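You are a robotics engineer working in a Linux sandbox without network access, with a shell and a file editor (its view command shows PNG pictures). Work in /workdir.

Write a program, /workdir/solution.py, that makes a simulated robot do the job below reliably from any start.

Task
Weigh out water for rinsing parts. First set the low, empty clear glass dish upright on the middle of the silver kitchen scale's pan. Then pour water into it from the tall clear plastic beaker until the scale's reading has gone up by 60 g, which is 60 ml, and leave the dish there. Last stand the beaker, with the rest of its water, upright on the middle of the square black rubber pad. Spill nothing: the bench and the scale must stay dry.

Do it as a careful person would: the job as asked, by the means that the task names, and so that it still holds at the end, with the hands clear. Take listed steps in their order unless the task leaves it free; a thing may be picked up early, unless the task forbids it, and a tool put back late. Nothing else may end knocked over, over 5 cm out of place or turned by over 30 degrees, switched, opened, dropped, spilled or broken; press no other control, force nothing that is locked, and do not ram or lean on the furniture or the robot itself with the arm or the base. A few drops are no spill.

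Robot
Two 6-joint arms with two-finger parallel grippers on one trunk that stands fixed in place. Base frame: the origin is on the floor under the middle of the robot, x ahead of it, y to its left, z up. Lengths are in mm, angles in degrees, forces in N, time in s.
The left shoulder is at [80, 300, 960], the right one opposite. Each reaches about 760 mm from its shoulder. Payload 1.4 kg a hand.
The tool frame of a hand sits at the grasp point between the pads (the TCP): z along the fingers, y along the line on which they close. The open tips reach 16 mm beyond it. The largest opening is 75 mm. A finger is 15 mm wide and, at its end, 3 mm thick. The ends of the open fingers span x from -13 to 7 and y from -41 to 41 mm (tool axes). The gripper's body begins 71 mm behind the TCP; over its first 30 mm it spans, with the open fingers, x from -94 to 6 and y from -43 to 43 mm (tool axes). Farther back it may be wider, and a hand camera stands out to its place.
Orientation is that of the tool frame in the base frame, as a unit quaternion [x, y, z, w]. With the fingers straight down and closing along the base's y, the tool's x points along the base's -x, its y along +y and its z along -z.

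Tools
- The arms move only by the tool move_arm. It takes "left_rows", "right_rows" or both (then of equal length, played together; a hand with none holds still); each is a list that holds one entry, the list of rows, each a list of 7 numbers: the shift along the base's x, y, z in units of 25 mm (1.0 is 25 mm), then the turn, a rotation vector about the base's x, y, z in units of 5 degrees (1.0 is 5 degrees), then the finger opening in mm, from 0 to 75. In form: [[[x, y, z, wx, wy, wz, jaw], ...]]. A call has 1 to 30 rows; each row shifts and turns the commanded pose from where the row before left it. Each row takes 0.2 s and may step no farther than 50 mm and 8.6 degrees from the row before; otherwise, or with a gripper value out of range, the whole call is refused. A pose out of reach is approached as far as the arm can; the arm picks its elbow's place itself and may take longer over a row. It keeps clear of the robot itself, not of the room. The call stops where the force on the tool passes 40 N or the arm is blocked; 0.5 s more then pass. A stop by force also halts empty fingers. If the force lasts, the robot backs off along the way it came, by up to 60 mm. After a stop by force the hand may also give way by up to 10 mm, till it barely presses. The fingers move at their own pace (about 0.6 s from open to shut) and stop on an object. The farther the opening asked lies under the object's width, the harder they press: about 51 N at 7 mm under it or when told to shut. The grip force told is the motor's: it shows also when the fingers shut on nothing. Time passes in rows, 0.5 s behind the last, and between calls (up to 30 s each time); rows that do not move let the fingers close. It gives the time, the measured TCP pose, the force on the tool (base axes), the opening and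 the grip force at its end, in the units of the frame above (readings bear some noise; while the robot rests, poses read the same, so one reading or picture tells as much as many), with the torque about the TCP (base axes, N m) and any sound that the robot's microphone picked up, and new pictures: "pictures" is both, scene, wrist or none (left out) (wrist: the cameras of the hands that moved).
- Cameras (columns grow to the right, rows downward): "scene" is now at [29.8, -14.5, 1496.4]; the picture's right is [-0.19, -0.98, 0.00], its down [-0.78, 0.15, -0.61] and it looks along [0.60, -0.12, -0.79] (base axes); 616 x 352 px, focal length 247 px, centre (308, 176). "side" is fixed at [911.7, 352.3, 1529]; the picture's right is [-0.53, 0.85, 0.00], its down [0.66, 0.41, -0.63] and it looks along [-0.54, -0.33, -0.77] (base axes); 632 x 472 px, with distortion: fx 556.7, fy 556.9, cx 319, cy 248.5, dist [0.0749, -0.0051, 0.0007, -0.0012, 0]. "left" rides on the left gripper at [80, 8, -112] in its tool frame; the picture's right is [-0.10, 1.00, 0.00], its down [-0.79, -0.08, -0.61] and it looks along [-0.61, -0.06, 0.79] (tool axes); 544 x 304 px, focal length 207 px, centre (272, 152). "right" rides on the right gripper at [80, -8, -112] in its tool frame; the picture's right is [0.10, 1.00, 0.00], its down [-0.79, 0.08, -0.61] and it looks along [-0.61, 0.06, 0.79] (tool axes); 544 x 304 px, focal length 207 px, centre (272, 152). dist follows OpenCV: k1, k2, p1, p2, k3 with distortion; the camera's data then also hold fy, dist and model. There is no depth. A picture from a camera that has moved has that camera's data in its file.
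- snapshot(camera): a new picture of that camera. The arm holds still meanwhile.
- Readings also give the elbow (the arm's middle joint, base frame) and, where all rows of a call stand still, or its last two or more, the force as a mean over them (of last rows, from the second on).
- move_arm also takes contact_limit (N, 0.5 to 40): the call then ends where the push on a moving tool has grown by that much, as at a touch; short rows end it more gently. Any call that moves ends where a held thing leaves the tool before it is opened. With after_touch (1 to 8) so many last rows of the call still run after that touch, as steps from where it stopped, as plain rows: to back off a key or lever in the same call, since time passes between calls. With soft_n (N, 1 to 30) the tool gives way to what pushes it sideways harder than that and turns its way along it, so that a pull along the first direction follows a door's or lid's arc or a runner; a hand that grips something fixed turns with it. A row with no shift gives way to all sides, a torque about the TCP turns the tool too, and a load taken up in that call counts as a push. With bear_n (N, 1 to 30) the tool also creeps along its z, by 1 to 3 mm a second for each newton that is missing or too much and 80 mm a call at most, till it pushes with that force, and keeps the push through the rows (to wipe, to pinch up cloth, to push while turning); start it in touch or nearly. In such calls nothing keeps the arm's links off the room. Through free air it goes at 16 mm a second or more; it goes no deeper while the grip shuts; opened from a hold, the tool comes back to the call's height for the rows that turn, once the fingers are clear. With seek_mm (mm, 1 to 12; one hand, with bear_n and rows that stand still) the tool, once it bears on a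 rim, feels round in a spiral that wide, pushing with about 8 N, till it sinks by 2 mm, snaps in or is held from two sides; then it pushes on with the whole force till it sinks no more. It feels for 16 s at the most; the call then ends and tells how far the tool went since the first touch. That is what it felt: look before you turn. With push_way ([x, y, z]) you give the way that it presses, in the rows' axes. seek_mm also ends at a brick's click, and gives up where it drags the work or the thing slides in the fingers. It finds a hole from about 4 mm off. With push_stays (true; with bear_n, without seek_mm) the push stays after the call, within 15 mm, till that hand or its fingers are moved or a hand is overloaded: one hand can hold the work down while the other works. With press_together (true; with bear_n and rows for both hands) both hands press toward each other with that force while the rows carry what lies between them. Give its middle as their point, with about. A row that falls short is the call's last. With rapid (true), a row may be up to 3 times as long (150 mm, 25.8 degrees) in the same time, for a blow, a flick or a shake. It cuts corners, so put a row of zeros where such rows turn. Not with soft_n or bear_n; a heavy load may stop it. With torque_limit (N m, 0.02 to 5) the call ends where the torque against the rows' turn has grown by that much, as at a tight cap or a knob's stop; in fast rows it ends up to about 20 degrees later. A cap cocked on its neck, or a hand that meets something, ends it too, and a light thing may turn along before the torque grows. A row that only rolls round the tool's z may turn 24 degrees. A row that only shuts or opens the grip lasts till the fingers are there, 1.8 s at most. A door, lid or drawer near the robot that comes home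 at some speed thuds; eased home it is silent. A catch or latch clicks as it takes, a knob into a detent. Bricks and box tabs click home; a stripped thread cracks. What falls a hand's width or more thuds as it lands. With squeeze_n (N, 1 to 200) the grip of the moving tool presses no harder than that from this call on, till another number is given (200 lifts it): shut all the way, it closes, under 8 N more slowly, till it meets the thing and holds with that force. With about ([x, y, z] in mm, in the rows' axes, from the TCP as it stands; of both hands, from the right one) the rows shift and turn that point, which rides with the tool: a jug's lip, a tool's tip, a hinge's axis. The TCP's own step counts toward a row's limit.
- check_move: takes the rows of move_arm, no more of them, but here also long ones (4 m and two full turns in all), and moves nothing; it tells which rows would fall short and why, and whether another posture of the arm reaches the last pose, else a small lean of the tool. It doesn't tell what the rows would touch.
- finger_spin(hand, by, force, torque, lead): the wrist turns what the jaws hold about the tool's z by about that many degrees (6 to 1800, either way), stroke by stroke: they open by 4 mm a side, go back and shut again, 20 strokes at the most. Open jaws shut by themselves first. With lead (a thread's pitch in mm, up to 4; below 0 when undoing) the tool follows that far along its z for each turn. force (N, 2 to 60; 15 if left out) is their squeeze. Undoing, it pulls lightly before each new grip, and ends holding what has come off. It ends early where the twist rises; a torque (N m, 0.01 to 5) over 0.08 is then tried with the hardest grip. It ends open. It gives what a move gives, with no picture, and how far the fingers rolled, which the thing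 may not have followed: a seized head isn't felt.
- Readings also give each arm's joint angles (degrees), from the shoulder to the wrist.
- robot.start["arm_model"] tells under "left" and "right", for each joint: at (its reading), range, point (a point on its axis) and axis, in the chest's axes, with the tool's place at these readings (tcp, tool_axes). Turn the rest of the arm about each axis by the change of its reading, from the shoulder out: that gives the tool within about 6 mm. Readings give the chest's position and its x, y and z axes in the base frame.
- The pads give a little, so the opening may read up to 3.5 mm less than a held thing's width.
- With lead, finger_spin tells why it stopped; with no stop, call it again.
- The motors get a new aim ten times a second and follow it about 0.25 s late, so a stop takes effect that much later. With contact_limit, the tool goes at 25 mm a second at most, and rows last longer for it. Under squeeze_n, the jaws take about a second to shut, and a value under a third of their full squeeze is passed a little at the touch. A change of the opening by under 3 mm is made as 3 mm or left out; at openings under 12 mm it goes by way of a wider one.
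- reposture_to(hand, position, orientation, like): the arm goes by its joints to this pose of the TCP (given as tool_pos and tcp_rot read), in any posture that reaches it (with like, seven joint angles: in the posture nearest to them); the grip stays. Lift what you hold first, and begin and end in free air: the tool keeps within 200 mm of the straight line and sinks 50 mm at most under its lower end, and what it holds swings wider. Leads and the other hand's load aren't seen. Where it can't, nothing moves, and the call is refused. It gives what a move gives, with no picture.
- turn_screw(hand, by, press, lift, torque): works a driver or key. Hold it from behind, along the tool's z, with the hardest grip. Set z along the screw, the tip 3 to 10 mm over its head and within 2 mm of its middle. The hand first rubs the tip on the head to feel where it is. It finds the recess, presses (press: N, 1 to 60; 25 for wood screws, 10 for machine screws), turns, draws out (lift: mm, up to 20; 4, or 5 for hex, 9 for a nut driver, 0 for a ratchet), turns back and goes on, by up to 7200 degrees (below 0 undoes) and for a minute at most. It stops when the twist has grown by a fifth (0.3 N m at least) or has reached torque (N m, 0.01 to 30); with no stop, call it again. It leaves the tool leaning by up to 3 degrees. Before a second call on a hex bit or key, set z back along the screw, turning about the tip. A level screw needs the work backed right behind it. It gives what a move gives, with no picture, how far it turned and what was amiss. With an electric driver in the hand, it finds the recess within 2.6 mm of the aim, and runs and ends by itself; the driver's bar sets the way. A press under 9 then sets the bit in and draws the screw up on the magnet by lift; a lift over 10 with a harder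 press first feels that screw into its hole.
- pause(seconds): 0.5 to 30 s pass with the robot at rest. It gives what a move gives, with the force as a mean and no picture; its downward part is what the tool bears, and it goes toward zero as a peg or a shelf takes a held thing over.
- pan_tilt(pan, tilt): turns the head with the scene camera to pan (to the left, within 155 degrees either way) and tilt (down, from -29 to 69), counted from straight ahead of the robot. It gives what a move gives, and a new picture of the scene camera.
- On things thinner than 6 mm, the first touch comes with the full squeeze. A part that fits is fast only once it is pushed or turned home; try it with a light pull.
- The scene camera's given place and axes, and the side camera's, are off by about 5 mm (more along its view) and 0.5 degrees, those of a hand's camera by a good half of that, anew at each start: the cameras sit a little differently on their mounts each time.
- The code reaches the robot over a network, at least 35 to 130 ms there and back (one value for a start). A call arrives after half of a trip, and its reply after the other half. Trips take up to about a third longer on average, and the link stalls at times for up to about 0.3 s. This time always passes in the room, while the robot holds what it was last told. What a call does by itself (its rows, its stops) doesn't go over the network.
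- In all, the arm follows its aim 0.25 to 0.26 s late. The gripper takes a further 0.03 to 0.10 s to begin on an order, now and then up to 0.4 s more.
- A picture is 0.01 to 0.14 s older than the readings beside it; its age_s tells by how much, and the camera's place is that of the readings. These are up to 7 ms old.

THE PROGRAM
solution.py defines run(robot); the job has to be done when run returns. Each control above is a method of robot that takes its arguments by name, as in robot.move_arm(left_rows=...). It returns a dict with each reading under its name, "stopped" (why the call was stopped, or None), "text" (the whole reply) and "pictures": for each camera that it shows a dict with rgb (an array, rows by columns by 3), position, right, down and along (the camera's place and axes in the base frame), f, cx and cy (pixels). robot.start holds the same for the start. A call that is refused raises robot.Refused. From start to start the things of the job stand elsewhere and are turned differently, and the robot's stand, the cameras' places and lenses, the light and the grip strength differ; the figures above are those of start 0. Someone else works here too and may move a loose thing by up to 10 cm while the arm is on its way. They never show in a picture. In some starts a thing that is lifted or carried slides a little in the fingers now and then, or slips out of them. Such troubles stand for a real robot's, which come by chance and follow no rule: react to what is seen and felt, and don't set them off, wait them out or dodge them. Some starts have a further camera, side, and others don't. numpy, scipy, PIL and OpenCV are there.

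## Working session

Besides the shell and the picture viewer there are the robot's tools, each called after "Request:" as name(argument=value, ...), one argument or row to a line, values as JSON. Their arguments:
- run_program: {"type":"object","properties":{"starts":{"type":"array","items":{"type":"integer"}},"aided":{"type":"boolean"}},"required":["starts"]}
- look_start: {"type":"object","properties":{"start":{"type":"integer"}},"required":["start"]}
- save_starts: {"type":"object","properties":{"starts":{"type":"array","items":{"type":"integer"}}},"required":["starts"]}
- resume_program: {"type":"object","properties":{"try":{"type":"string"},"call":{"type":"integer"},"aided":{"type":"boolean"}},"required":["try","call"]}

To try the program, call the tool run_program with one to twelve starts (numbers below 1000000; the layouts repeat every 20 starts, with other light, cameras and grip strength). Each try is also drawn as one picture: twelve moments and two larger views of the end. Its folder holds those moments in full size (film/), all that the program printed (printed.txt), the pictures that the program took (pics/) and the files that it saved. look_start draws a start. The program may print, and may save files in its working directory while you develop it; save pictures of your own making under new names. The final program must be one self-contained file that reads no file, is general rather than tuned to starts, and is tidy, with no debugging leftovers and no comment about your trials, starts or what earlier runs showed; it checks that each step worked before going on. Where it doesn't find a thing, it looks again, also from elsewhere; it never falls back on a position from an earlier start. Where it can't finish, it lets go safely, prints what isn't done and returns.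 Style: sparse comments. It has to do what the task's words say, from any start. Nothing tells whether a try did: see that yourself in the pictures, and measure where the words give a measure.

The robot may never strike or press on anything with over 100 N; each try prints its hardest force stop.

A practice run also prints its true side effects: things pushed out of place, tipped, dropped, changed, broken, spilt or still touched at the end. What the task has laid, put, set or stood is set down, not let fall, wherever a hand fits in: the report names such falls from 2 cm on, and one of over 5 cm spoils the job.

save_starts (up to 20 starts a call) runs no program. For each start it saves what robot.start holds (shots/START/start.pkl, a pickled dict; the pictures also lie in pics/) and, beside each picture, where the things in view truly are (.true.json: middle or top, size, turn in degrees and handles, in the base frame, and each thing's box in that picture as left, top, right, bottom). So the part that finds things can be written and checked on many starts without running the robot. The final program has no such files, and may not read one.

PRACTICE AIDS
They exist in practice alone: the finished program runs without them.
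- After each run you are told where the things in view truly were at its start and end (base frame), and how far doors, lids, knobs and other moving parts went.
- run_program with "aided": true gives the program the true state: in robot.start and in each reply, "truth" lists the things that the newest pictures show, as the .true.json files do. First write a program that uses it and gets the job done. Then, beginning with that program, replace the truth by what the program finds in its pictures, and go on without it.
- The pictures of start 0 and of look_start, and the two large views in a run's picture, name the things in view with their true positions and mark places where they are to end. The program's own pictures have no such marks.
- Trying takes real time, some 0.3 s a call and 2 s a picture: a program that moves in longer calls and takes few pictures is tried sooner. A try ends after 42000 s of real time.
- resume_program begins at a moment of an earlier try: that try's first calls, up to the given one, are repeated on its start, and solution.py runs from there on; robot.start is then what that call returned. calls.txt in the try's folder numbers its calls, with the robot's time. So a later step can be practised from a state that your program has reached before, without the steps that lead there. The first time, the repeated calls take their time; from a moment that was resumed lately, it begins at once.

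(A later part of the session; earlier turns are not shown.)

View /workdir/v/a.png

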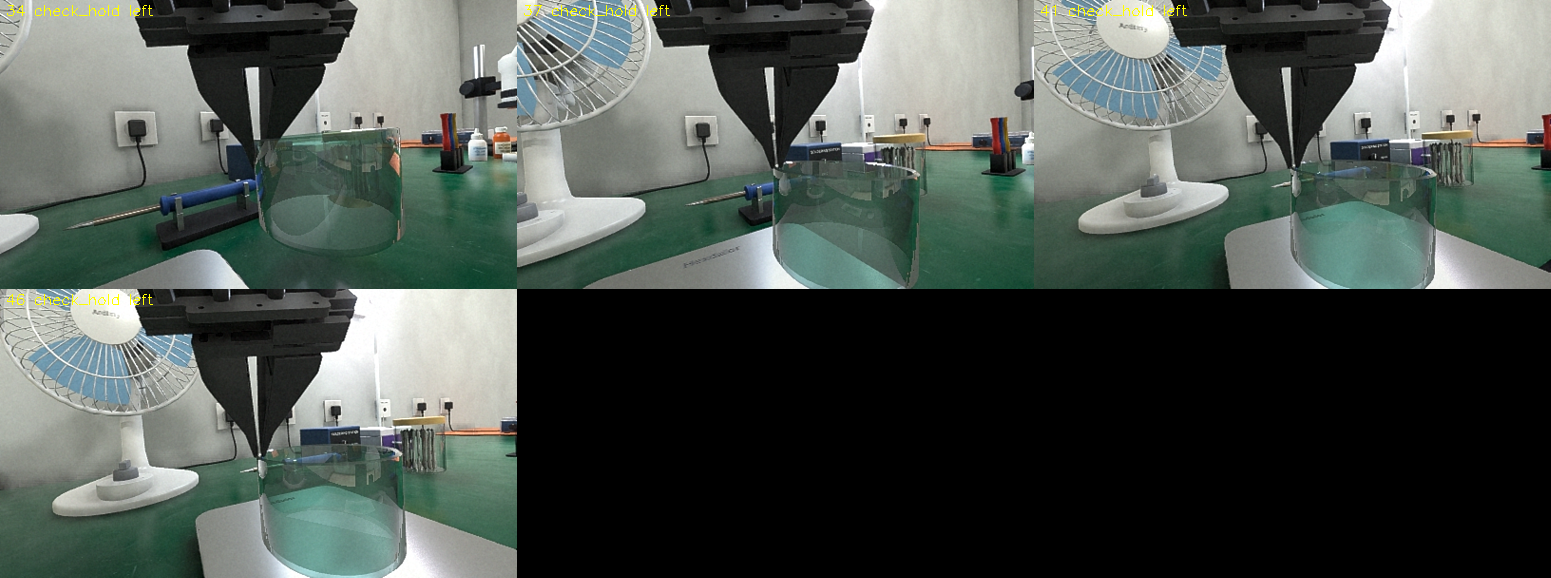

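```bash
cd /workdir && ls && wc -l src/*.py && cat mk.sh && cat src/c_arm.py
```

```text
__pycache__
base.py
c1.py
c2.py
c3.py
c4.py
c5.py
c6.py
c7.py
c8.py
c9.py
cache
cache.py
cache4.py
chk.py
cv.py
dev_head.py
dev_tail.py
e1.py
e10.py
e11.py
e12.py
e13.py
e14.py
e15.py
e16.py
e17.py
e2.py
e20.py
e21.py
e22.py
e23.py
e24.py
e25.py
e26.py
e27.py
e28.py
e29.py
e3.py
e30.py
e31.py
e32.py
e33.py
e4.py
e5.py
e6.py
e7.py
e8.py
e9.py
e_tmp.py
exp_tail.py
final.py
g1.py
g10.py
g2.py
g3.py
g4.py
g5.py
g6.py
g7.py
g8.py
g9.py
glyph.py
held.pkl
heldM.pkl
heldS0.pkl
heldS1.pkl
kin.py
lk.py
load.py
mk.sh
mkfirst.py
mkp.py
mont.py
mp.py
mv.py
o0.txt
o1.txt
ov.py
p1.py
p2.py
p3.py
p4.py
p5.py
pd.py
pics
pp.py
pv.py
rc.py
rep.py
rj.py
rot.py
rot2.py
rot3.py
runs
shots
show.py
slides.py
sm.py
solution.py
src
src_v1
src_v2
start0
sub.py
t1.py
t10.py
t11.py
t12.py
t13.py
t14.py
t15.py
t16.py
t2.py
t20.py
t21.py
t3.py
t4.py
t5.py
t6.py
t7.py
t8.py
t9.py
tab.py
tl.py
v
vis0.py
  125 src/a_geo.py
  230 src/b_view.py
  200 src/c_arm.py
   69 src/d_display.py
   89 src/e_glass.py
  176 src/f_plan.py
   47 src/g_pour.py
  407 src/h_job.py
 1343 total
#!/bin/bash
# mk.sh [dev]
cd /workdir
python3 - <<'P'
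import glob
open('final.py','w').write('\n\n\n'.join(open(f).read().strip('\n') for f in sorted(glob.glob('src/[a-h]_*.py')))+'\n')
P
cp final.py solution.py; python3 -m py_compile solution.py; python3 chk.py; awk 'length>120{print FILENAME": "FNR": "length}' final.py
[ "$1" = dev ] && cat dev_tail.py >> solution.py; true
def finger_edges():
    outer = np.array([(6.5, 38.9, 15.8), (6.5, 44.1, -12.9), (6.5, 60.6, -52.0)])
    lines = [(outer[0], outer[1]), (outer[1], outer[2]), (np.array([-40.5, 37.5, -33.5]), np.array([-4.5, 37.5, 17.9]))]
    edges = []
    for side, (a, b) in itertools.product((1, -1), lines):
        a, b = a * [1, side, 1], b * [1, side, 1]
        tangent = side * (a - b) / np.linalg.norm(a - b)
        edges.append(Edge(a + np.linspace(0.1, 0.9, 14)[:, None] * (b - a), np.tile(tangent, (14, 1)), 1, -1, None))
    return edges


def hand_hulls(opening):
    """Convex parts of the hand, in its tool frame."""
    w = opening / 2
    finger = np.array([(7, w, 16), (-8, w, 16), (7, w + 2, 16), (7, w + 23, -52), (7, w + 23, -78), (7, w, -78),
                       (-62, w, -65), (-62, w + 20, -65)])
    body = np.array([(x, y, z) for x in (7, -94) for y in (-43, 43) for z in (-71, -110)] +
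                    [(7, y, -62) for y in (-43, 43)], float)
    return [finger, finger * [1, -1, 1], body]


class Arm:
    """One arm. Its poses are true ones: the readings, corrected by what its camera has shown."""
    # Joint offsets, shift of the base, shift and turn of the camera on its mount.
    ERROR_SPREAD = [1.2, 2.0, 2.5, 3.0, 2.0, 1.5, 3, 3, 3, 2.5, 2.5, 2.5, 0.3, 0.3, 0.3]
    # Friction makes each joint trail its command by about this many degrees.
    TRAIL = np.array([0.22, 0.6, 0.5, 0.42, 0.25, 0.22])
    # Degrees by which each joint gives under a newton millimetre.
    GIVE = np.array([1, 1, 1, 6, 6, 6]) * 1e-3

    def __init__(self, robot, side, survey):
        self.robot, self.side, self.survey = robot, side, survey
        self.outward = 1 if side == "left" else -1
        self.chain = Chain(robot.start, side)
        self.part = survey.add(self.ERROR_SPREAD)
        self.note(robot.start)
        self.jaw, self.weight, self.weight_at = OPEN, 0.0, np.zeros(3)
        self.forget_aim()
        camera = View(robot.start["pictures"][side]).camera
        self.mount = Pose(self.aim.R.T @ (camera.p - self.aim.p), self.aim.R.T @ camera.R)

    def note(self, reply):
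        self.q = np.array(reply[self.side + "_joint angles"])[Chain.USED]
        self.opening = reply[self.side + "_gripper_width"]

    def forget_aim(self):
        self.aim, self.q_goal, self.q_sent = self.chain.forward(self.q), self.q, self.q
        self.lead, self.trim = np.zeros(6), np.zeros(6)

    def forget_joint_errors(self):
        self.survey.reset(slice(self.part.start, self.part.start + 9), 0.0, self.ERROR_SPREAD[:9])

    @property
    def errors(self):
        return self.survey.x[self.part]

    @property
    def pose(self):
        return self.pose_at(self.q)

    @property
    def goal(self):
        return self.pose_at(self.q_goal)

    def pose_at(self, q, errors=None):
        errors = self.errors if errors is None else errors
        return shifted(self.chain.forward(q + errors[:6]), errors[6:9])

    def mount_with(self, errors):
        return Pose(self.mount.p + errors[9:12], turn(errors[12:15]) @ self.mount.R)

    def camera_with(self, errors):
        pose, mount = self.pose_at(self.q, errors), self.mount_with(errors)
        return Pose(pose.p + pose.R @ mount.p, pose.R @ mount.R)

    def bearing(self, point):
        return azimuth(point[:2] - self.chain.points[0, :2])

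    def distance(self, points):
        return np.linalg.norm((points - self.chain.points[0])[..., :2], axis=-1)

    def joints_for(self, pose, seed=None):
        q = self.chain.inverse(shifted(pose, -self.errors[6:9]), seed)
        return None if q is None else q - self.errors[:6]

    def bend(self, q):
        return min(q[2], q[2] + self.errors[2])

    def slack(self, q):
        """Degrees left to the nearest joint stop. Those to a straight elbow count less, as they give little reach."""
        if q is None:
            return -1.0
        return min((q - self.chain.low).min(), (self.chain.high - q).min(), (self.bend(q) - 14) / 4)

    def least_slack(self, poses):
        q, least = None, np.inf
        for pose in poses:
            q = self.joints_for(pose, q)
            least = min(least, self.slack(q))
            if least < 0:
                break
        return least

    def reaches(self, poses):
        return self.least_slack(poses) > 4

    def snapshot(self):
        return View(self.robot.snapshot(camera=self.side)["pictures"][self.side])

    def look(self):
        """A view of the hand's camera, which also improves the survey."""
        view = self.snapshot()
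        for hull in hand_hulls(self.opening):
            view.hide(hull, camera=self.mount_with(self.errors))
        self.survey.update(view, lambda x: self.camera_with(x[self.part]))
        return view

    def calibrate_mount(self):
        """Finds how the camera sits on the hand from the open fingers' outline."""
        view, survey = self.snapshot(), self.survey

        def placer(v):
            mount = self.mount_with((survey.x + v)[self.part])
            return lambda _, points: view.project(points, mount)

        v, doubt, good, seen = fit_edges(view, placer, finger_edges(), 0 * survey.x, survey.doubt, (10, 6, 4, 3, 2))
        if good > 0.6 * seen:
            survey.x, survey.doubt = survey.x + v, doubt

    def sag(self, q):
        pose, points, axes = self.chain.links(q)
        return -self.weight * self.GIVE * np.cross(axes, pose.p + pose.R @ self.weight_at - points)[:, 2]

    def bear(self, weight):
        """Takes a weight up, or hands it over to what the held thing stands on."""
        self.weight = weight
        self.play([self.q_goal] * 2)

    def play(self, joints, **options):
        """Runs through joint targets, a row each, and leads each joint by what it would trail."""
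        rows = []
        for self.q_goal in joints:
            q = self.q_goal + self.trim - self.sag(self.q_goal)
            self.lead, self.q_sent = np.clip(self.lead + 4 * (q - self.q_sent), -self.TRAIL, self.TRAIL), q
            for aim in between(self.aim, self.chain.forward(q + self.lead), 48, 8.2):
                rows.append(np.r_[(aim.p - self.aim.p) / 25, turn_between(self.aim.R, aim.R) / 5, self.jaw].tolist())
                self.aim = aim
        for first in range(0, len(rows), 30):
            reply = self.robot.move_arm(**{self.side + "_rows": [rows[first:first + 30]]}, pictures="none", **options)
            self.note(reply)
            if reply["stopped"] or f"{self.side} hand out of reach" in reply["text"]:
                self.halt(reply)

    def halt(self, reply):
        """Makes the measured pose the commanded one again, which a stop does by itself."""
        if not reply["stopped"]:
            position, rotation, like = (reply[f"{self.side}_{key}"] for key in ("tool_pos", "tcp_rot", "joint angles"))
            with contextlib.suppress(self.robot.Refused):
                self.robot.reposture_to(hand=self.side, position=position, orientation=rotation, like=like)
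        self.forget_aim()
        raise Trouble(f"the {self.side} arm stopped: {reply['stopped'] or 'out of reach'}")

    def joints_near(self, pose, seed=None):
        """Joints for a pose, which is drawn in a little where it would stretch the elbow."""
        for short in range(13):
            q = self.joints_for(shifted(pose, -short * heading(self.bearing(pose.p))), seed)
            if q is not None and self.bend(q) > 26:
                return q
        raise Trouble(f"the {self.side} arm can't reach that far")

    def follow(self, poses):
        joints = [self.q_goal]
        for pose in poses:
            joints.append(self.joints_near(pose, joints[-1]))
        self.play(joints[1:])

    def move(self, *poses, step=30.0):
        """Straight lines through the poses."""
        self.follow(along([self.goal, *poses], step, 6))

    def swing_to(self, pose):
        """By the joints, for free air."""
        start, end = self.q_goal, self.joints_near(pose)
        count = max(len(between(self.goal, pose, 35, 6)), int(np.abs(end - start).max() / 8))
        self.trim = np.zeros(6)
        self.play(np.linspace(start, end, count + 1)[1:])

    def settle(self, within=1.5, tries=4):
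        for _ in range(tries):
            pose, goal = self.pose, self.goal
            if max(np.linalg.norm(pose.p - goal.p), 2 * np.linalg.norm(turn_between(pose.R, goal.R))) < within:
                break
            self.trim = np.clip(self.trim + self.q_goal - self.q, -2.5, 2.5)
            self.play([self.q_goal])

    def set_jaw(self, opening, rows=3, **options):
        self.jaw = float(opening)
        self.play([self.q_goal] * rows, **options)
```

```bash
cd /workdir && cat src/h_job.py
```

```text
class Job:
    # Shift and turn of the head's camera on its mount.
    HEAD_SPREAD = [5, 5, 6, 0.5, 0.5, 0.5]

    def __init__(self, robot):
        self.robot, self.survey = robot, Survey()
        self.left, self.right = Arm(robot, "left", self.survey), Arm(robot, "right", self.survey)
        self.head = self.survey.add(self.HEAD_SPREAD)
        self.bench = Bench(self.survey)
        self.at, self.plain_enough = self.bench.at, {DISH: 0.35, BEAKER: 0.35}
        self.working, self.carried, self.grip, self.hold = None, None, None, None
        self.begun, self.empty_reading, self.poured, self.volume = False, 0, 0, MOST_ML

    # Moving and looking

    def travel(self, arm, pose):
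        if arm.goal.p[2] < SAFE_Z - 10:
            arm.move(above(arm.goal), step=20)
        arm.swing_to(pose)

    def park(self, arm):
        self.travel(arm, Pose(np.array([400.0, 410 * arm.outward, 1010]), tool_turn(18 * arm.outward, 60)))

    def use(self, arm):
        if self.working not in (None, arm):
            self.park(self.working)
        self.working = arm

    def look(self, arm):
        """A new view. Where it corrects the scale's place, the vessels' places go along."""
        before = self.bench.pan
        view = arm.look()
        for base in self.at.values():
            base += self.bench.pan - before
        return view

    def look_at(self, arm, point, height=SAFE_Z):
        self.use(arm)
        self.travel(arm, look_pose(arm, point, height))
        view = self.look(arm)
        for flat in (self.bench.scale, self.bench.pad):
            flat.confirm(view)
        return view

    def overview(self):
        """Begins the survey afresh, and finds the scale and the pad with the head's camera."""
        self.use(None)
        self.survey.reset(self.head, 0.0, self.HEAD_SPREAD)
        for arm in (self.left, self.right):
            arm.forget_joint_errors()
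        for pan, tilt in ((0, 52), (-20, 48), (20, 48), (0, 40), (0, 62)):
            view = View(self.robot.pan_tilt(pan=pan, tilt=tilt)["pictures"]["scene"], distant=True)

            def camera_for(x, given=view.camera):
                return Pose(given.p + x[self.head][:3], turn(x[self.head][3:]) @ given.R)

            if all([self.bench.scale.search(view), self.bench.pad.search(view)]):
                self.bench.mat.search(view)
                self.survey.update(view, camera_for)
                return view
        raise Trouble("the scale or the pad can't be found")

    def survey_bench(self):
        scene = self.overview()
        pad = self.bench.pad.to_world()
        views = [scene, self.look_at(self.left, (pad + self.bench.pan) / 2, SAFE_Z + 50),
                 self.look_at(self.left, pad + [100, -40, 30], SAFE_Z + 20),
                 self.look_at(self.right, pad + [50, -80, 30], SAFE_Z + 70)]
        for vessel in (BEAKER, DISH):
            self.at[vessel] = self.search(vessel, views)
        self.bench.map_clutter(scene)

    def search(self, vessel, views):
        """Takes the likeliest place on the whole bench, and makes sure of it from close by."""
        points = bench_grid(BENCH).reshape(-1, 3)
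        points = points[np.minimum(self.left.distance(points), self.right.distance(points)) < 740]
        for _ in range(6):
            bases, leans = self.bench.resting(vessel, points)
            guess = bases[match_scores(views, vessel, bases, leans, blur=1.0).argmax()]
            nearer = min(self.left, self.right, key=lambda arm: arm.distance(guess))
            view = self.look_at(nearer, guess + vessel.height / 2 * Z)
            base = find_standing(view, vessel, guess, self.bench.resting, 30, 0.43)
            if base is not None:
                return base
            views, points = [*views, view], points[np.linalg.norm(bases - guess, axis=1) > 25]
        raise Trouble(f"the {vessel.name} can't be found standing on the bench")

    def spot(self, vessel, view):
        """Notes where a view has a vessel standing, and tells how far that is from where it was expected."""
        base = find_standing(view, vessel, self.at[vessel], self.bench.resting, 130, self.plain_enough[vessel])
        if base is None:
            # It may only have been faint against what lies behind it.
            self.plain_enough[vessel] = max(self.plain_enough[vessel] - 0.07, 0.2)
            raise Trouble(f"the {vessel.name} is not where it was")
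        shift, self.at[vessel] = np.linalg.norm(base - self.at[vessel]), base
        return shift

    # Taking, carrying and setting down

    def take(self, vessel, plan):
        """Grips a vessel. Returns False, with the hand clear, if it turns out to stand elsewhere."""
        _, arm, hold, yaw = plan
        if self.spot(vessel, self.look_at(arm, self.at[vessel] + vessel.height / 2 * Z)) > 20:
            return False
        arm.jaw = vessel.opening
        self.travel(arm, above(self.bench.way_in(vessel, hold, self.at[vessel], yaw)[0]))
        from_above, passed = self.at[vessel], []
        for stage, (step, allowed) in enumerate(((15, 20), (12, 14), (8, 12))):
            passed.append(self.bench.way_in(vessel, hold, self.at[vessel], yaw)[stage])
            arm.move(passed[-1], step=step)
            arm.settle(tries=2 * stage)
            try:
                astray = self.spot(vessel, self.look(arm)) > allowed
            except Trouble:
                astray = True
            if astray:
                self.at[vessel] = from_above
                arm.move(*passed[::-1], above(passed[0]), step=12)
                return False
        arm.set_jaw(0, squeeze_n=vessel.squeeze)
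        self.carried, self.grip, self.hold = vessel, Grip(vessel, hold), hold
        self.check_hold()
        arm.weight, arm.weight_at = self.weight_of(vessel), (25 * Z - hold.p) @ hold.R
        return True

    def weight_of(self, vessel):
        return vessel.weight + 0.0098 * self.poured * (1 if vessel is DISH else -1)

    def holds(self):
        return self.carried and self.carried.grip_range[0] < self.working.opening < self.carried.grip_range[1]

    def check_hold(self):
        """Measures where the vessel sits in the fingers."""
        if not self.holds():
            raise Trouble(f"the {self.carried.name} is not in the hand")
        view = self.look(self.working)
        self.hold = self.grip.follow(view, self.working.pose)
        return view

    def stance(self):
        """Foot and yaw of the carried vessel."""
        goal = self.working.goal
        R = goal.R @ self.hold.R.T
        return np.r_[goal.p - R @ self.hold.p, azimuth(R[:, 0])]

    def carry(self, stops, while_firm=False):
        """Goes through the stops in short stages, and makes up for any sliding after each."""
        stages = [stage for a, b in zip(stops, stops[1:])
                  for stage in np.linspace(a, b, int(np.linalg.norm((b - a)[:2]) / 150) + 2)[1:]]
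        for index, stage in enumerate([stops[0], *stages]):
            for _ in range(3):
                hold = self.hold
                self.working.move(hand_for(hold, stage[:3], stage[3]), step=15 if index else 8)
                self.working.settle(4, 1)
                view = self.check_hold()
                if while_firm and self.hold.p[2] > LOOSE_HOLD:
                    return view
                if self.hold.p[2] - hold.p[2] < 6:
                    break
        return view

    def put(self, where, flat=None):
        """Sets the carried vessel down at where(), which is asked anew as the view improves."""
        arm, vessel = self.working, self.carried
        _, stops = self.bench.onward(arm, vessel, self.hold, self.stance(), where())
        if stops is None:
            raise Trouble(f"there is no room to set the {vessel.name} down")
        view, yaw = self.carry(stops), stops[-1][3]
        if flat:
            view.hide_vessel(vessel, self.stance()[:3])
            flat.confirm(view, reach=14, enough=12)
        arm.move(hand_for(self.hold, where() + 12 * Z, yaw), step=6)
        arm.settle()
        self.check_hold()
        self.release(where(), yaw)

    def release(self, base, yaw):
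        """Lowers the carried vessel until its stand bears it, lets go and draws back."""
        arm, vessel = self.working, self.carried
        arm.move(hand_for(self.hold, base - Z - self.grip.swing * heading(yaw), yaw), step=4)
        arm.bear(0)
        self.at[vessel], self.carried = base, None
        arm.set_jaw(vessel.opening)
        back, up = (12, 40) if vessel is DISH else (66, 6)
        arm.move(shifted(arm.goal, up * Z - back * heading(azimuth(arm.goal.R[:, 2]))), step=10)
        arm.move(above(arm.goal), step=20)

    def put_aside(self):
        """Sets the carried vessel on the nearest free spot with room to take it again, or else straight down."""
        bench, arm, vessel, here = self.bench, self.working, self.carried, self.stance()
        spots = sorted(bench.free_spots(vessel), key=lambda spot: np.linalg.norm(spot - here[:3]))
        for room, spot in itertools.product((12, 7), spots):
            if (bench.best_yaw(arm, vessel, self.grip.planned, spot)[0] > room and
                    bench.onward(arm, vessel, self.hold, here, spot)[0] > 0):
                return self.put(lambda: spot)
        self.put_straight_down()

    def put_straight_down(self):
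        here = self.stance()
        self.release(self.bench.resting(self.carried, here[:3]).p, here[3])

    def relay(self, vessel, takers, end=None):
        """Has one arm set a vessel where the other can take it on."""
        bench, start = self.bench, self.at[vessel]

        def cost(spot):
            # The pad is the beaker's last place, so it serves only where nothing else does.
            if vessel is BEAKER and bench.pad.gap(spot) < 0:
                return 800
            return max(self.left.distance(spot), self.right.distance(spot)) + 0.15 * np.linalg.norm(spot - start)

        spots = sorted((spot for spot in bench.free_spots(vessel) if cost(spot) <= 800), key=cost)
        for taker, spot in itertools.product(takers, spots):
            plan = bench.plan(self.right if taker is self.left else self.left, vessel, start, spot)
            if plan and bench.plan(taker, vessel, spot, end):
                if self.take(vessel, plan):
                    self.put(lambda: spot)
                return
        raise Trouble(f"no arm can bring the {vessel.name} to its place")

    def bring(self, vessel):
        """Sets a vessel in its place, and looks how well that went."""
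        bench, arms = self.bench, (self.left, self.right)
        if not self.carried:
            plans = [bench.plan(arm, vessel, self.at[vessel], bench.place_for(vessel)) for arm in arms]
            if not any(plans):
                return self.relay(vessel, arms, bench.place_for(vessel))
            if not self.take(vessel, max(filter(None, plans), key=lambda plan: round(plan.merit / 4))):
                return
        self.put(lambda: bench.place_for(vessel), bench.scale if vessel is DISH else bench.pad)
        self.inspect(vessel)

    def inspect(self, *vessels):
        """Looks from above where vessels stand that should be in their places."""
        middle = np.mean([self.bench.place_for(vessel) for vessel in vessels], 0)
        view = self.look_at(self.left, middle + 15 * Z, SAFE_Z + 50 * (len(vessels) - 1))
        for vessel in vessels:
            self.spot(vessel, view)

    def in_place(self, vessel):
        if vessel not in self.at or vessel is self.carried:
            return False
        allowed = 15 if vessel is DISH and self.begun else 9
        return np.linalg.norm(self.at[vessel] - self.bench.place_for(vessel)) < allowed

    # Pouring

    def watch(self, index=0):
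        poses = watch_poses(self.right, self.bench.scale.to_world(DISPLAY))
        if not poses:
            raise Trouble("the right hand can't get a view of the scale's display")
        self.right.jaw = 4.0
        self.right.swing_to(shifted(poses[index % len(poses)], WATCH_WAY))
        self.right.move(poses[index % len(poses)], step=20)

    def reading(self):
        """The scale's reading, once two looks in a row agree on it."""
        for index in range(1, 4):
            last = None
            for _ in range(5):
                self.robot.pause(seconds=0.6)
                grams = read_display(self.look(self.right), self.bench.scale)
                if grams is not None and grams == last:
                    return grams
                last = grams
            self.right.move(shifted(self.right.goal, WATCH_WAY))
            self.watch(index)
        raise Trouble("the scale's display can't be read")

    def weigh(self):
        grams = self.reading()
        if not self.begun:
            self.empty_reading = grams
        gain = grams - self.empty_reading - self.poured
        if gain < -2:
            raise Trouble("the scale's reading has dropped")
        self.poured += gain
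        self.volume += gain * (1 - DIP_SHARE) / DIP_SHARE
        self.left.weight = self.weight_of(BEAKER)

    def weighed(self):
        return self.poured >= WANTED_G - 1

    def pour(self):
        bench, arm = self.bench, self.left
        plan = bench.plan(arm, BEAKER, self.at[BEAKER])
        if not plan:
            return self.relay(BEAKER, [arm])
        if not self.take(BEAKER, plan):
            return
        dish = self.at[DISH]
        yaw = max(arm.bearing(dish) - np.arange(10, 31, 5),
                  key=lambda yaw: arm.least_slack([pour_pose(self.hold, dish, yaw, tilt) for tilt in (0, 50, 85)]))
        foot = pour_pose(self.hold, dish, yaw, 0).p - turn(Z * yaw) @ self.hold.p
        self.carry(bench.way(arm, BEAKER, self.hold, self.stance(), np.r_[foot, yaw])[1], while_firm=True)
        if self.hold.p[2] <= LOOSE_HOLD:
            self.watch()
            try:
                self.dose(dish, yaw)
            finally:
                self.right.move(shifted(self.right.goal, WATCH_WAY))
                self.park(self.right)
        if self.weighed():
            self.bring(BEAKER)
        else:
            self.put_aside()

    def dose(self, dish, yaw):
        """Pours in brisk dips, since a slow trickle runs down the beaker's wall, and weighs after each."""
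        arm, rest = self.left, 0.0

        def tilts(start, end, pace):
            angles = np.linspace(start, end, int(np.ceil(abs(end - start) / pace)) + 1)
            return [pour_pose(self.hold, dish, yaw, angle) for angle in angles]

        if self.begun:
            # A new grip tips the beaker a little differently, so reckon with more water than it seemed to hold.
            self.volume += 20
            self.weigh()
        try:
            while not self.weighed():
                if self.volume <= kept_at(STEEPEST) + BRIM_ML + 1:
                    raise GiveUp("the beaker has too little water")
                peak = tilt_keeping(self.volume - BRIM_ML - next_portion(WANTED_G - self.poured) / DIP_SHARE)
                last_rest, rest = rest, tilt_keeping(self.volume + 25)
                arm.move(*tilts(last_rest, rest, 4))
                if self.spot(DISH, self.check_hold()) > 12:
                    raise Trouble("the dish has moved")
                self.at[DISH] = dish
                if self.hold.p[2] > LOOSE_HOLD:
                    break
                arm.move(pour_pose(self.hold, dish, yaw, rest))
                arm.settle(1.0)
                if not self.begun:
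                    self.weigh()
                self.begun, self.volume = True, kept_at(peak) + BRIM_ML
                rise = [pour_pose(self.hold, dish, yaw, angle) for angle in np.arange(peak, rest, -3)[::-1]]
                arm.follow([*rise, *tilts(peak, rest, 6)])
                self.weigh()
        finally:
            if self.holds():
                arm.move(*tilts(rest, 0, 5))
        self.weigh()

    # The whole job

    def free_hand(self):
        if self.holds():
            self.put_aside()
        elif self.carried:
            self.carried, self.working.weight = None, 0
            # Fingers that shut behind a slipping vessel may have caught its rim.
            self.working.set_jaw(16)
            self.working.move(shifted(self.working.goal, 40 * Z), step=10)

    def next_step(self):
        """Does the first thing that is still to do. Returns True once a last look finds all in place."""
        if not self.in_place(DISH):
            self.bring(DISH)
        elif not self.weighed():
            self.pour()
        elif not self.in_place(BEAKER):
            self.bring(BEAKER)
        else:
            self.inspect(DISH, BEAKER)
            return self.in_place(DISH) and self.in_place(BEAKER)
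        return False

    def work(self):
        for arm in (self.left, self.right):
            self.park(arm)
            arm.calibrate_mount()
        for _ in range(10):
            try:
                self.free_hand()
                self.survey_bench()
                if any(self.next_step() for _ in range(12)):
                    return
            except Trouble as trouble:
                print(f"Looking again, since {trouble}.")
        raise GiveUp("too many things went wrong")

    def withdraw(self):
        """Leaves nothing in the hands, and the hands clear."""
        with contextlib.suppress(Trouble):
            self.free_hand()
        if self.holds():
            self.put_straight_down()
        self.use(None)

    def undone(self):
        steps = {"the dish is not on the middle of the pan": self.in_place(DISH),
                 f"{self.poured} g are poured instead of {WANTED_G} g": abs(self.poured - WANTED_G) <= 3,
                 "the beaker is not on the middle of the pad": self.in_place(BEAKER)}
        return [step for step, done in steps.items() if not done]


def run(robot):
    job = Job(robot)
    try:
        job.work()
    except (GiveUp, Trouble, robot.Refused) as reason:
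        print(f"Giving up, since {reason}.")
        with contextlib.suppress(Trouble, robot.Refused):
            job.withdraw()
    undone = job.undone()
    print(f"Not done: {'; '.join(undone)}." if undone else f"Done: the reading went up by {job.poured} g.")
```

```bash
cd /workdir && cat src/e_glass.py
```

```text
def looks_wooden(rgb):
    red, green, blue = np.moveaxis(rgb, -1, 0)
    return (red > 0.95 * green) & (green > 1.15 * blue) & (green - blue > red - green)


def edge_field(view, blur):
    """For each pixel the direction of its edge, as a doubled angle, scaled by how plain the edge is."""
    image = cv2.GaussianBlur(np.log(view.rgb + 25), (0, 0), blur)
    dx, dy = cv2.Sobel(image, -1, 1, 0), cv2.Sobel(image, -1, 0, 1)
    tensor = np.stack([dy * dy - dx * dx, -2 * dx * dy, dx * dx + dy * dy], -1).sum(2)
    tensor = cv2.GaussianBlur(tensor, (0, 0), blur)
    field = tensor[..., :2] / (tensor[..., 2:] + 4 * np.median(tensor[..., 2]))
    return np.dstack([field, looks_wooden(view.rgb), np.ones_like(view.free)]) * view.free[..., None]


def outline(vessel, eyes):
    """Points and tangents of the rim, the foot's front and the two sides, as seen from each of the eyes."""
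    radius = vessel.radius - 1.4
    graze = np.arccos(np.minimum(radius / np.linalg.norm(eyes[:, :2], axis=1), 1))[:, None]
    rim = np.tile((np.arange(32) + 0.5) * np.pi / 16, (len(eyes), 1))
    angles = np.hstack([rim, graze * np.linspace(-0.85, 0.85, 16), graze * np.repeat([1, -1], 10)])
    angles += np.arctan2(eyes[:, 1:2], eyes[:, :1])
    heights = np.r_[np.full(32, vessel.height), np.full(16, 3), np.tile(np.linspace(0.1, 0.92, 10) * vessel.height, 2)]
    cos, sin, upright = np.cos(angles), np.sin(angles), np.arange(68) >= 48
    points = np.stack([radius * cos, radius * sin, heights + 0 * cos], -1)
    return points, np.where(upright[:, None], Z, np.stack([-sin, cos, 0 * cos], -1))


def outline_match(view, field, vessel, bases, R):
    """For each base: how well the picture's edges follow the vessel's outline, and the share of it in view."""
    bases, to_world = bases[:, None], np.swapaxes(R, -1, -2)
    points, tangents = outline(vessel, ((view.camera.p - bases) @ R)[:, 0])
    points = bases + points @ to_world
    pixels = view.project(points)
    du, dv = np.moveaxis(view.project(points + tangents @ to_world) - pixels, -1, 0)
    a, b, _, seen = np.moveaxis(sample(field, pixels), -1, 0)
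    follows = (a * (du * du - dv * dv) + 2 * b * du * dv) / (du * du + dv * dv + 1e-9)
    # A jar with a wooden lid has much the same outline.
    lid = sample(field, view.project(bases + circle(20, vessel.height, 6)[0] @ to_world))[..., 2]
    return follows.mean(1) - 0.35 * lid.mean(1), seen.mean(1)


def lattice(xs, ys, zs=(0.0,)):
    return np.stack(np.meshgrid(xs, ys, zs), -1).reshape(-1, 3)


def around(reach, step):
    return np.arange(-reach, reach + step / 2, step)


def match_scores(views, vessel, bases, R, blur=0.7):
    """How plainly the views show the vessel at each base: about 0.6 where it is, under 0.4 elsewhere."""
    follows, seen = np.sum([outline_match(view, edge_field(view, blur), vessel, bases, R) for view in views], 0)
    return follows / np.maximum(seen, 0.7 * len(views) ** 0.75)


def find_standing(view, vessel, expected, resting, reach, least):
    """The foot of a vessel near where it is expected, or None. Farther off it has to be plainer."""
    base, height_errors = expected, around(6, 1.5)
    coarse = np.vstack([lattice(*[around(reach, 2)] * 2), lattice(*[around(14, 2)] * 2, height_errors)])
    for shifts in (coarse, lattice(*[around(2, 0.5)] * 2, height_errors)):
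        bases, leans = resting(vessel, base + shifts)
        needed = np.where(np.linalg.norm(bases - expected, axis=1) < 15, least, 0.47) + 0.002 * shifts[:, 2] ** 2
        margins = match_scores([view], vessel, bases + shifts * Z, leans) - needed
        base = bases[margins.argmax()]
    return base if margins.max() > 0 else None


class Grip:
    """Where a vessel sits in the fingers. The views add up, as a single one may take the water's top for the rim."""
    LEANS = np.arange(-4.0, 17.0, 4.0)
    # A new place has to match by this much better before a slide is believed.
    SLIDE_COST = 0.12

    def __init__(self, vessel, planned):
        self.vessel, self.planned, self.swing = vessel, planned, 0.0
        slides = lattice(np.arange(-16, 23, 2), around(3, 1.5), np.arange(-12, vessel.height + 10 - planned.p[2]))
        self.places = planned.p + slides
        self.oddness = slides[:, :2] ** 2 @ [0.0003, 0.002] + 0.0003 * self.LEANS[:, None] ** 2
        self.merit = -self.oddness - 0.01 * np.maximum(np.abs(slides[:, 2]) - 4, 0)

    def follow(self, view, hand):
        """The hold, with one more view taken in. Also notes how far the foot has swung away from the hand."""
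        turns = [hand.R @ self.planned.R.T @ turn(np.array([0, -lean, 0])) for lean in self.LEANS]
        self.merit = np.maximum(self.merit - self.merit.max(), -self.oddness - self.SLIDE_COST)
        self.merit += [match_scores([view], self.vessel, hand.p - self.places @ R.T, R) for R in turns]
        lean, place = self.LEANS[self.merit.max(1).argmax()], self.places[self.merit.max(0).argmax()]
        self.swing = place[2] * np.sin(np.radians(max(lean - 4, 0)))
        return Pose(place, self.planned.R)
```

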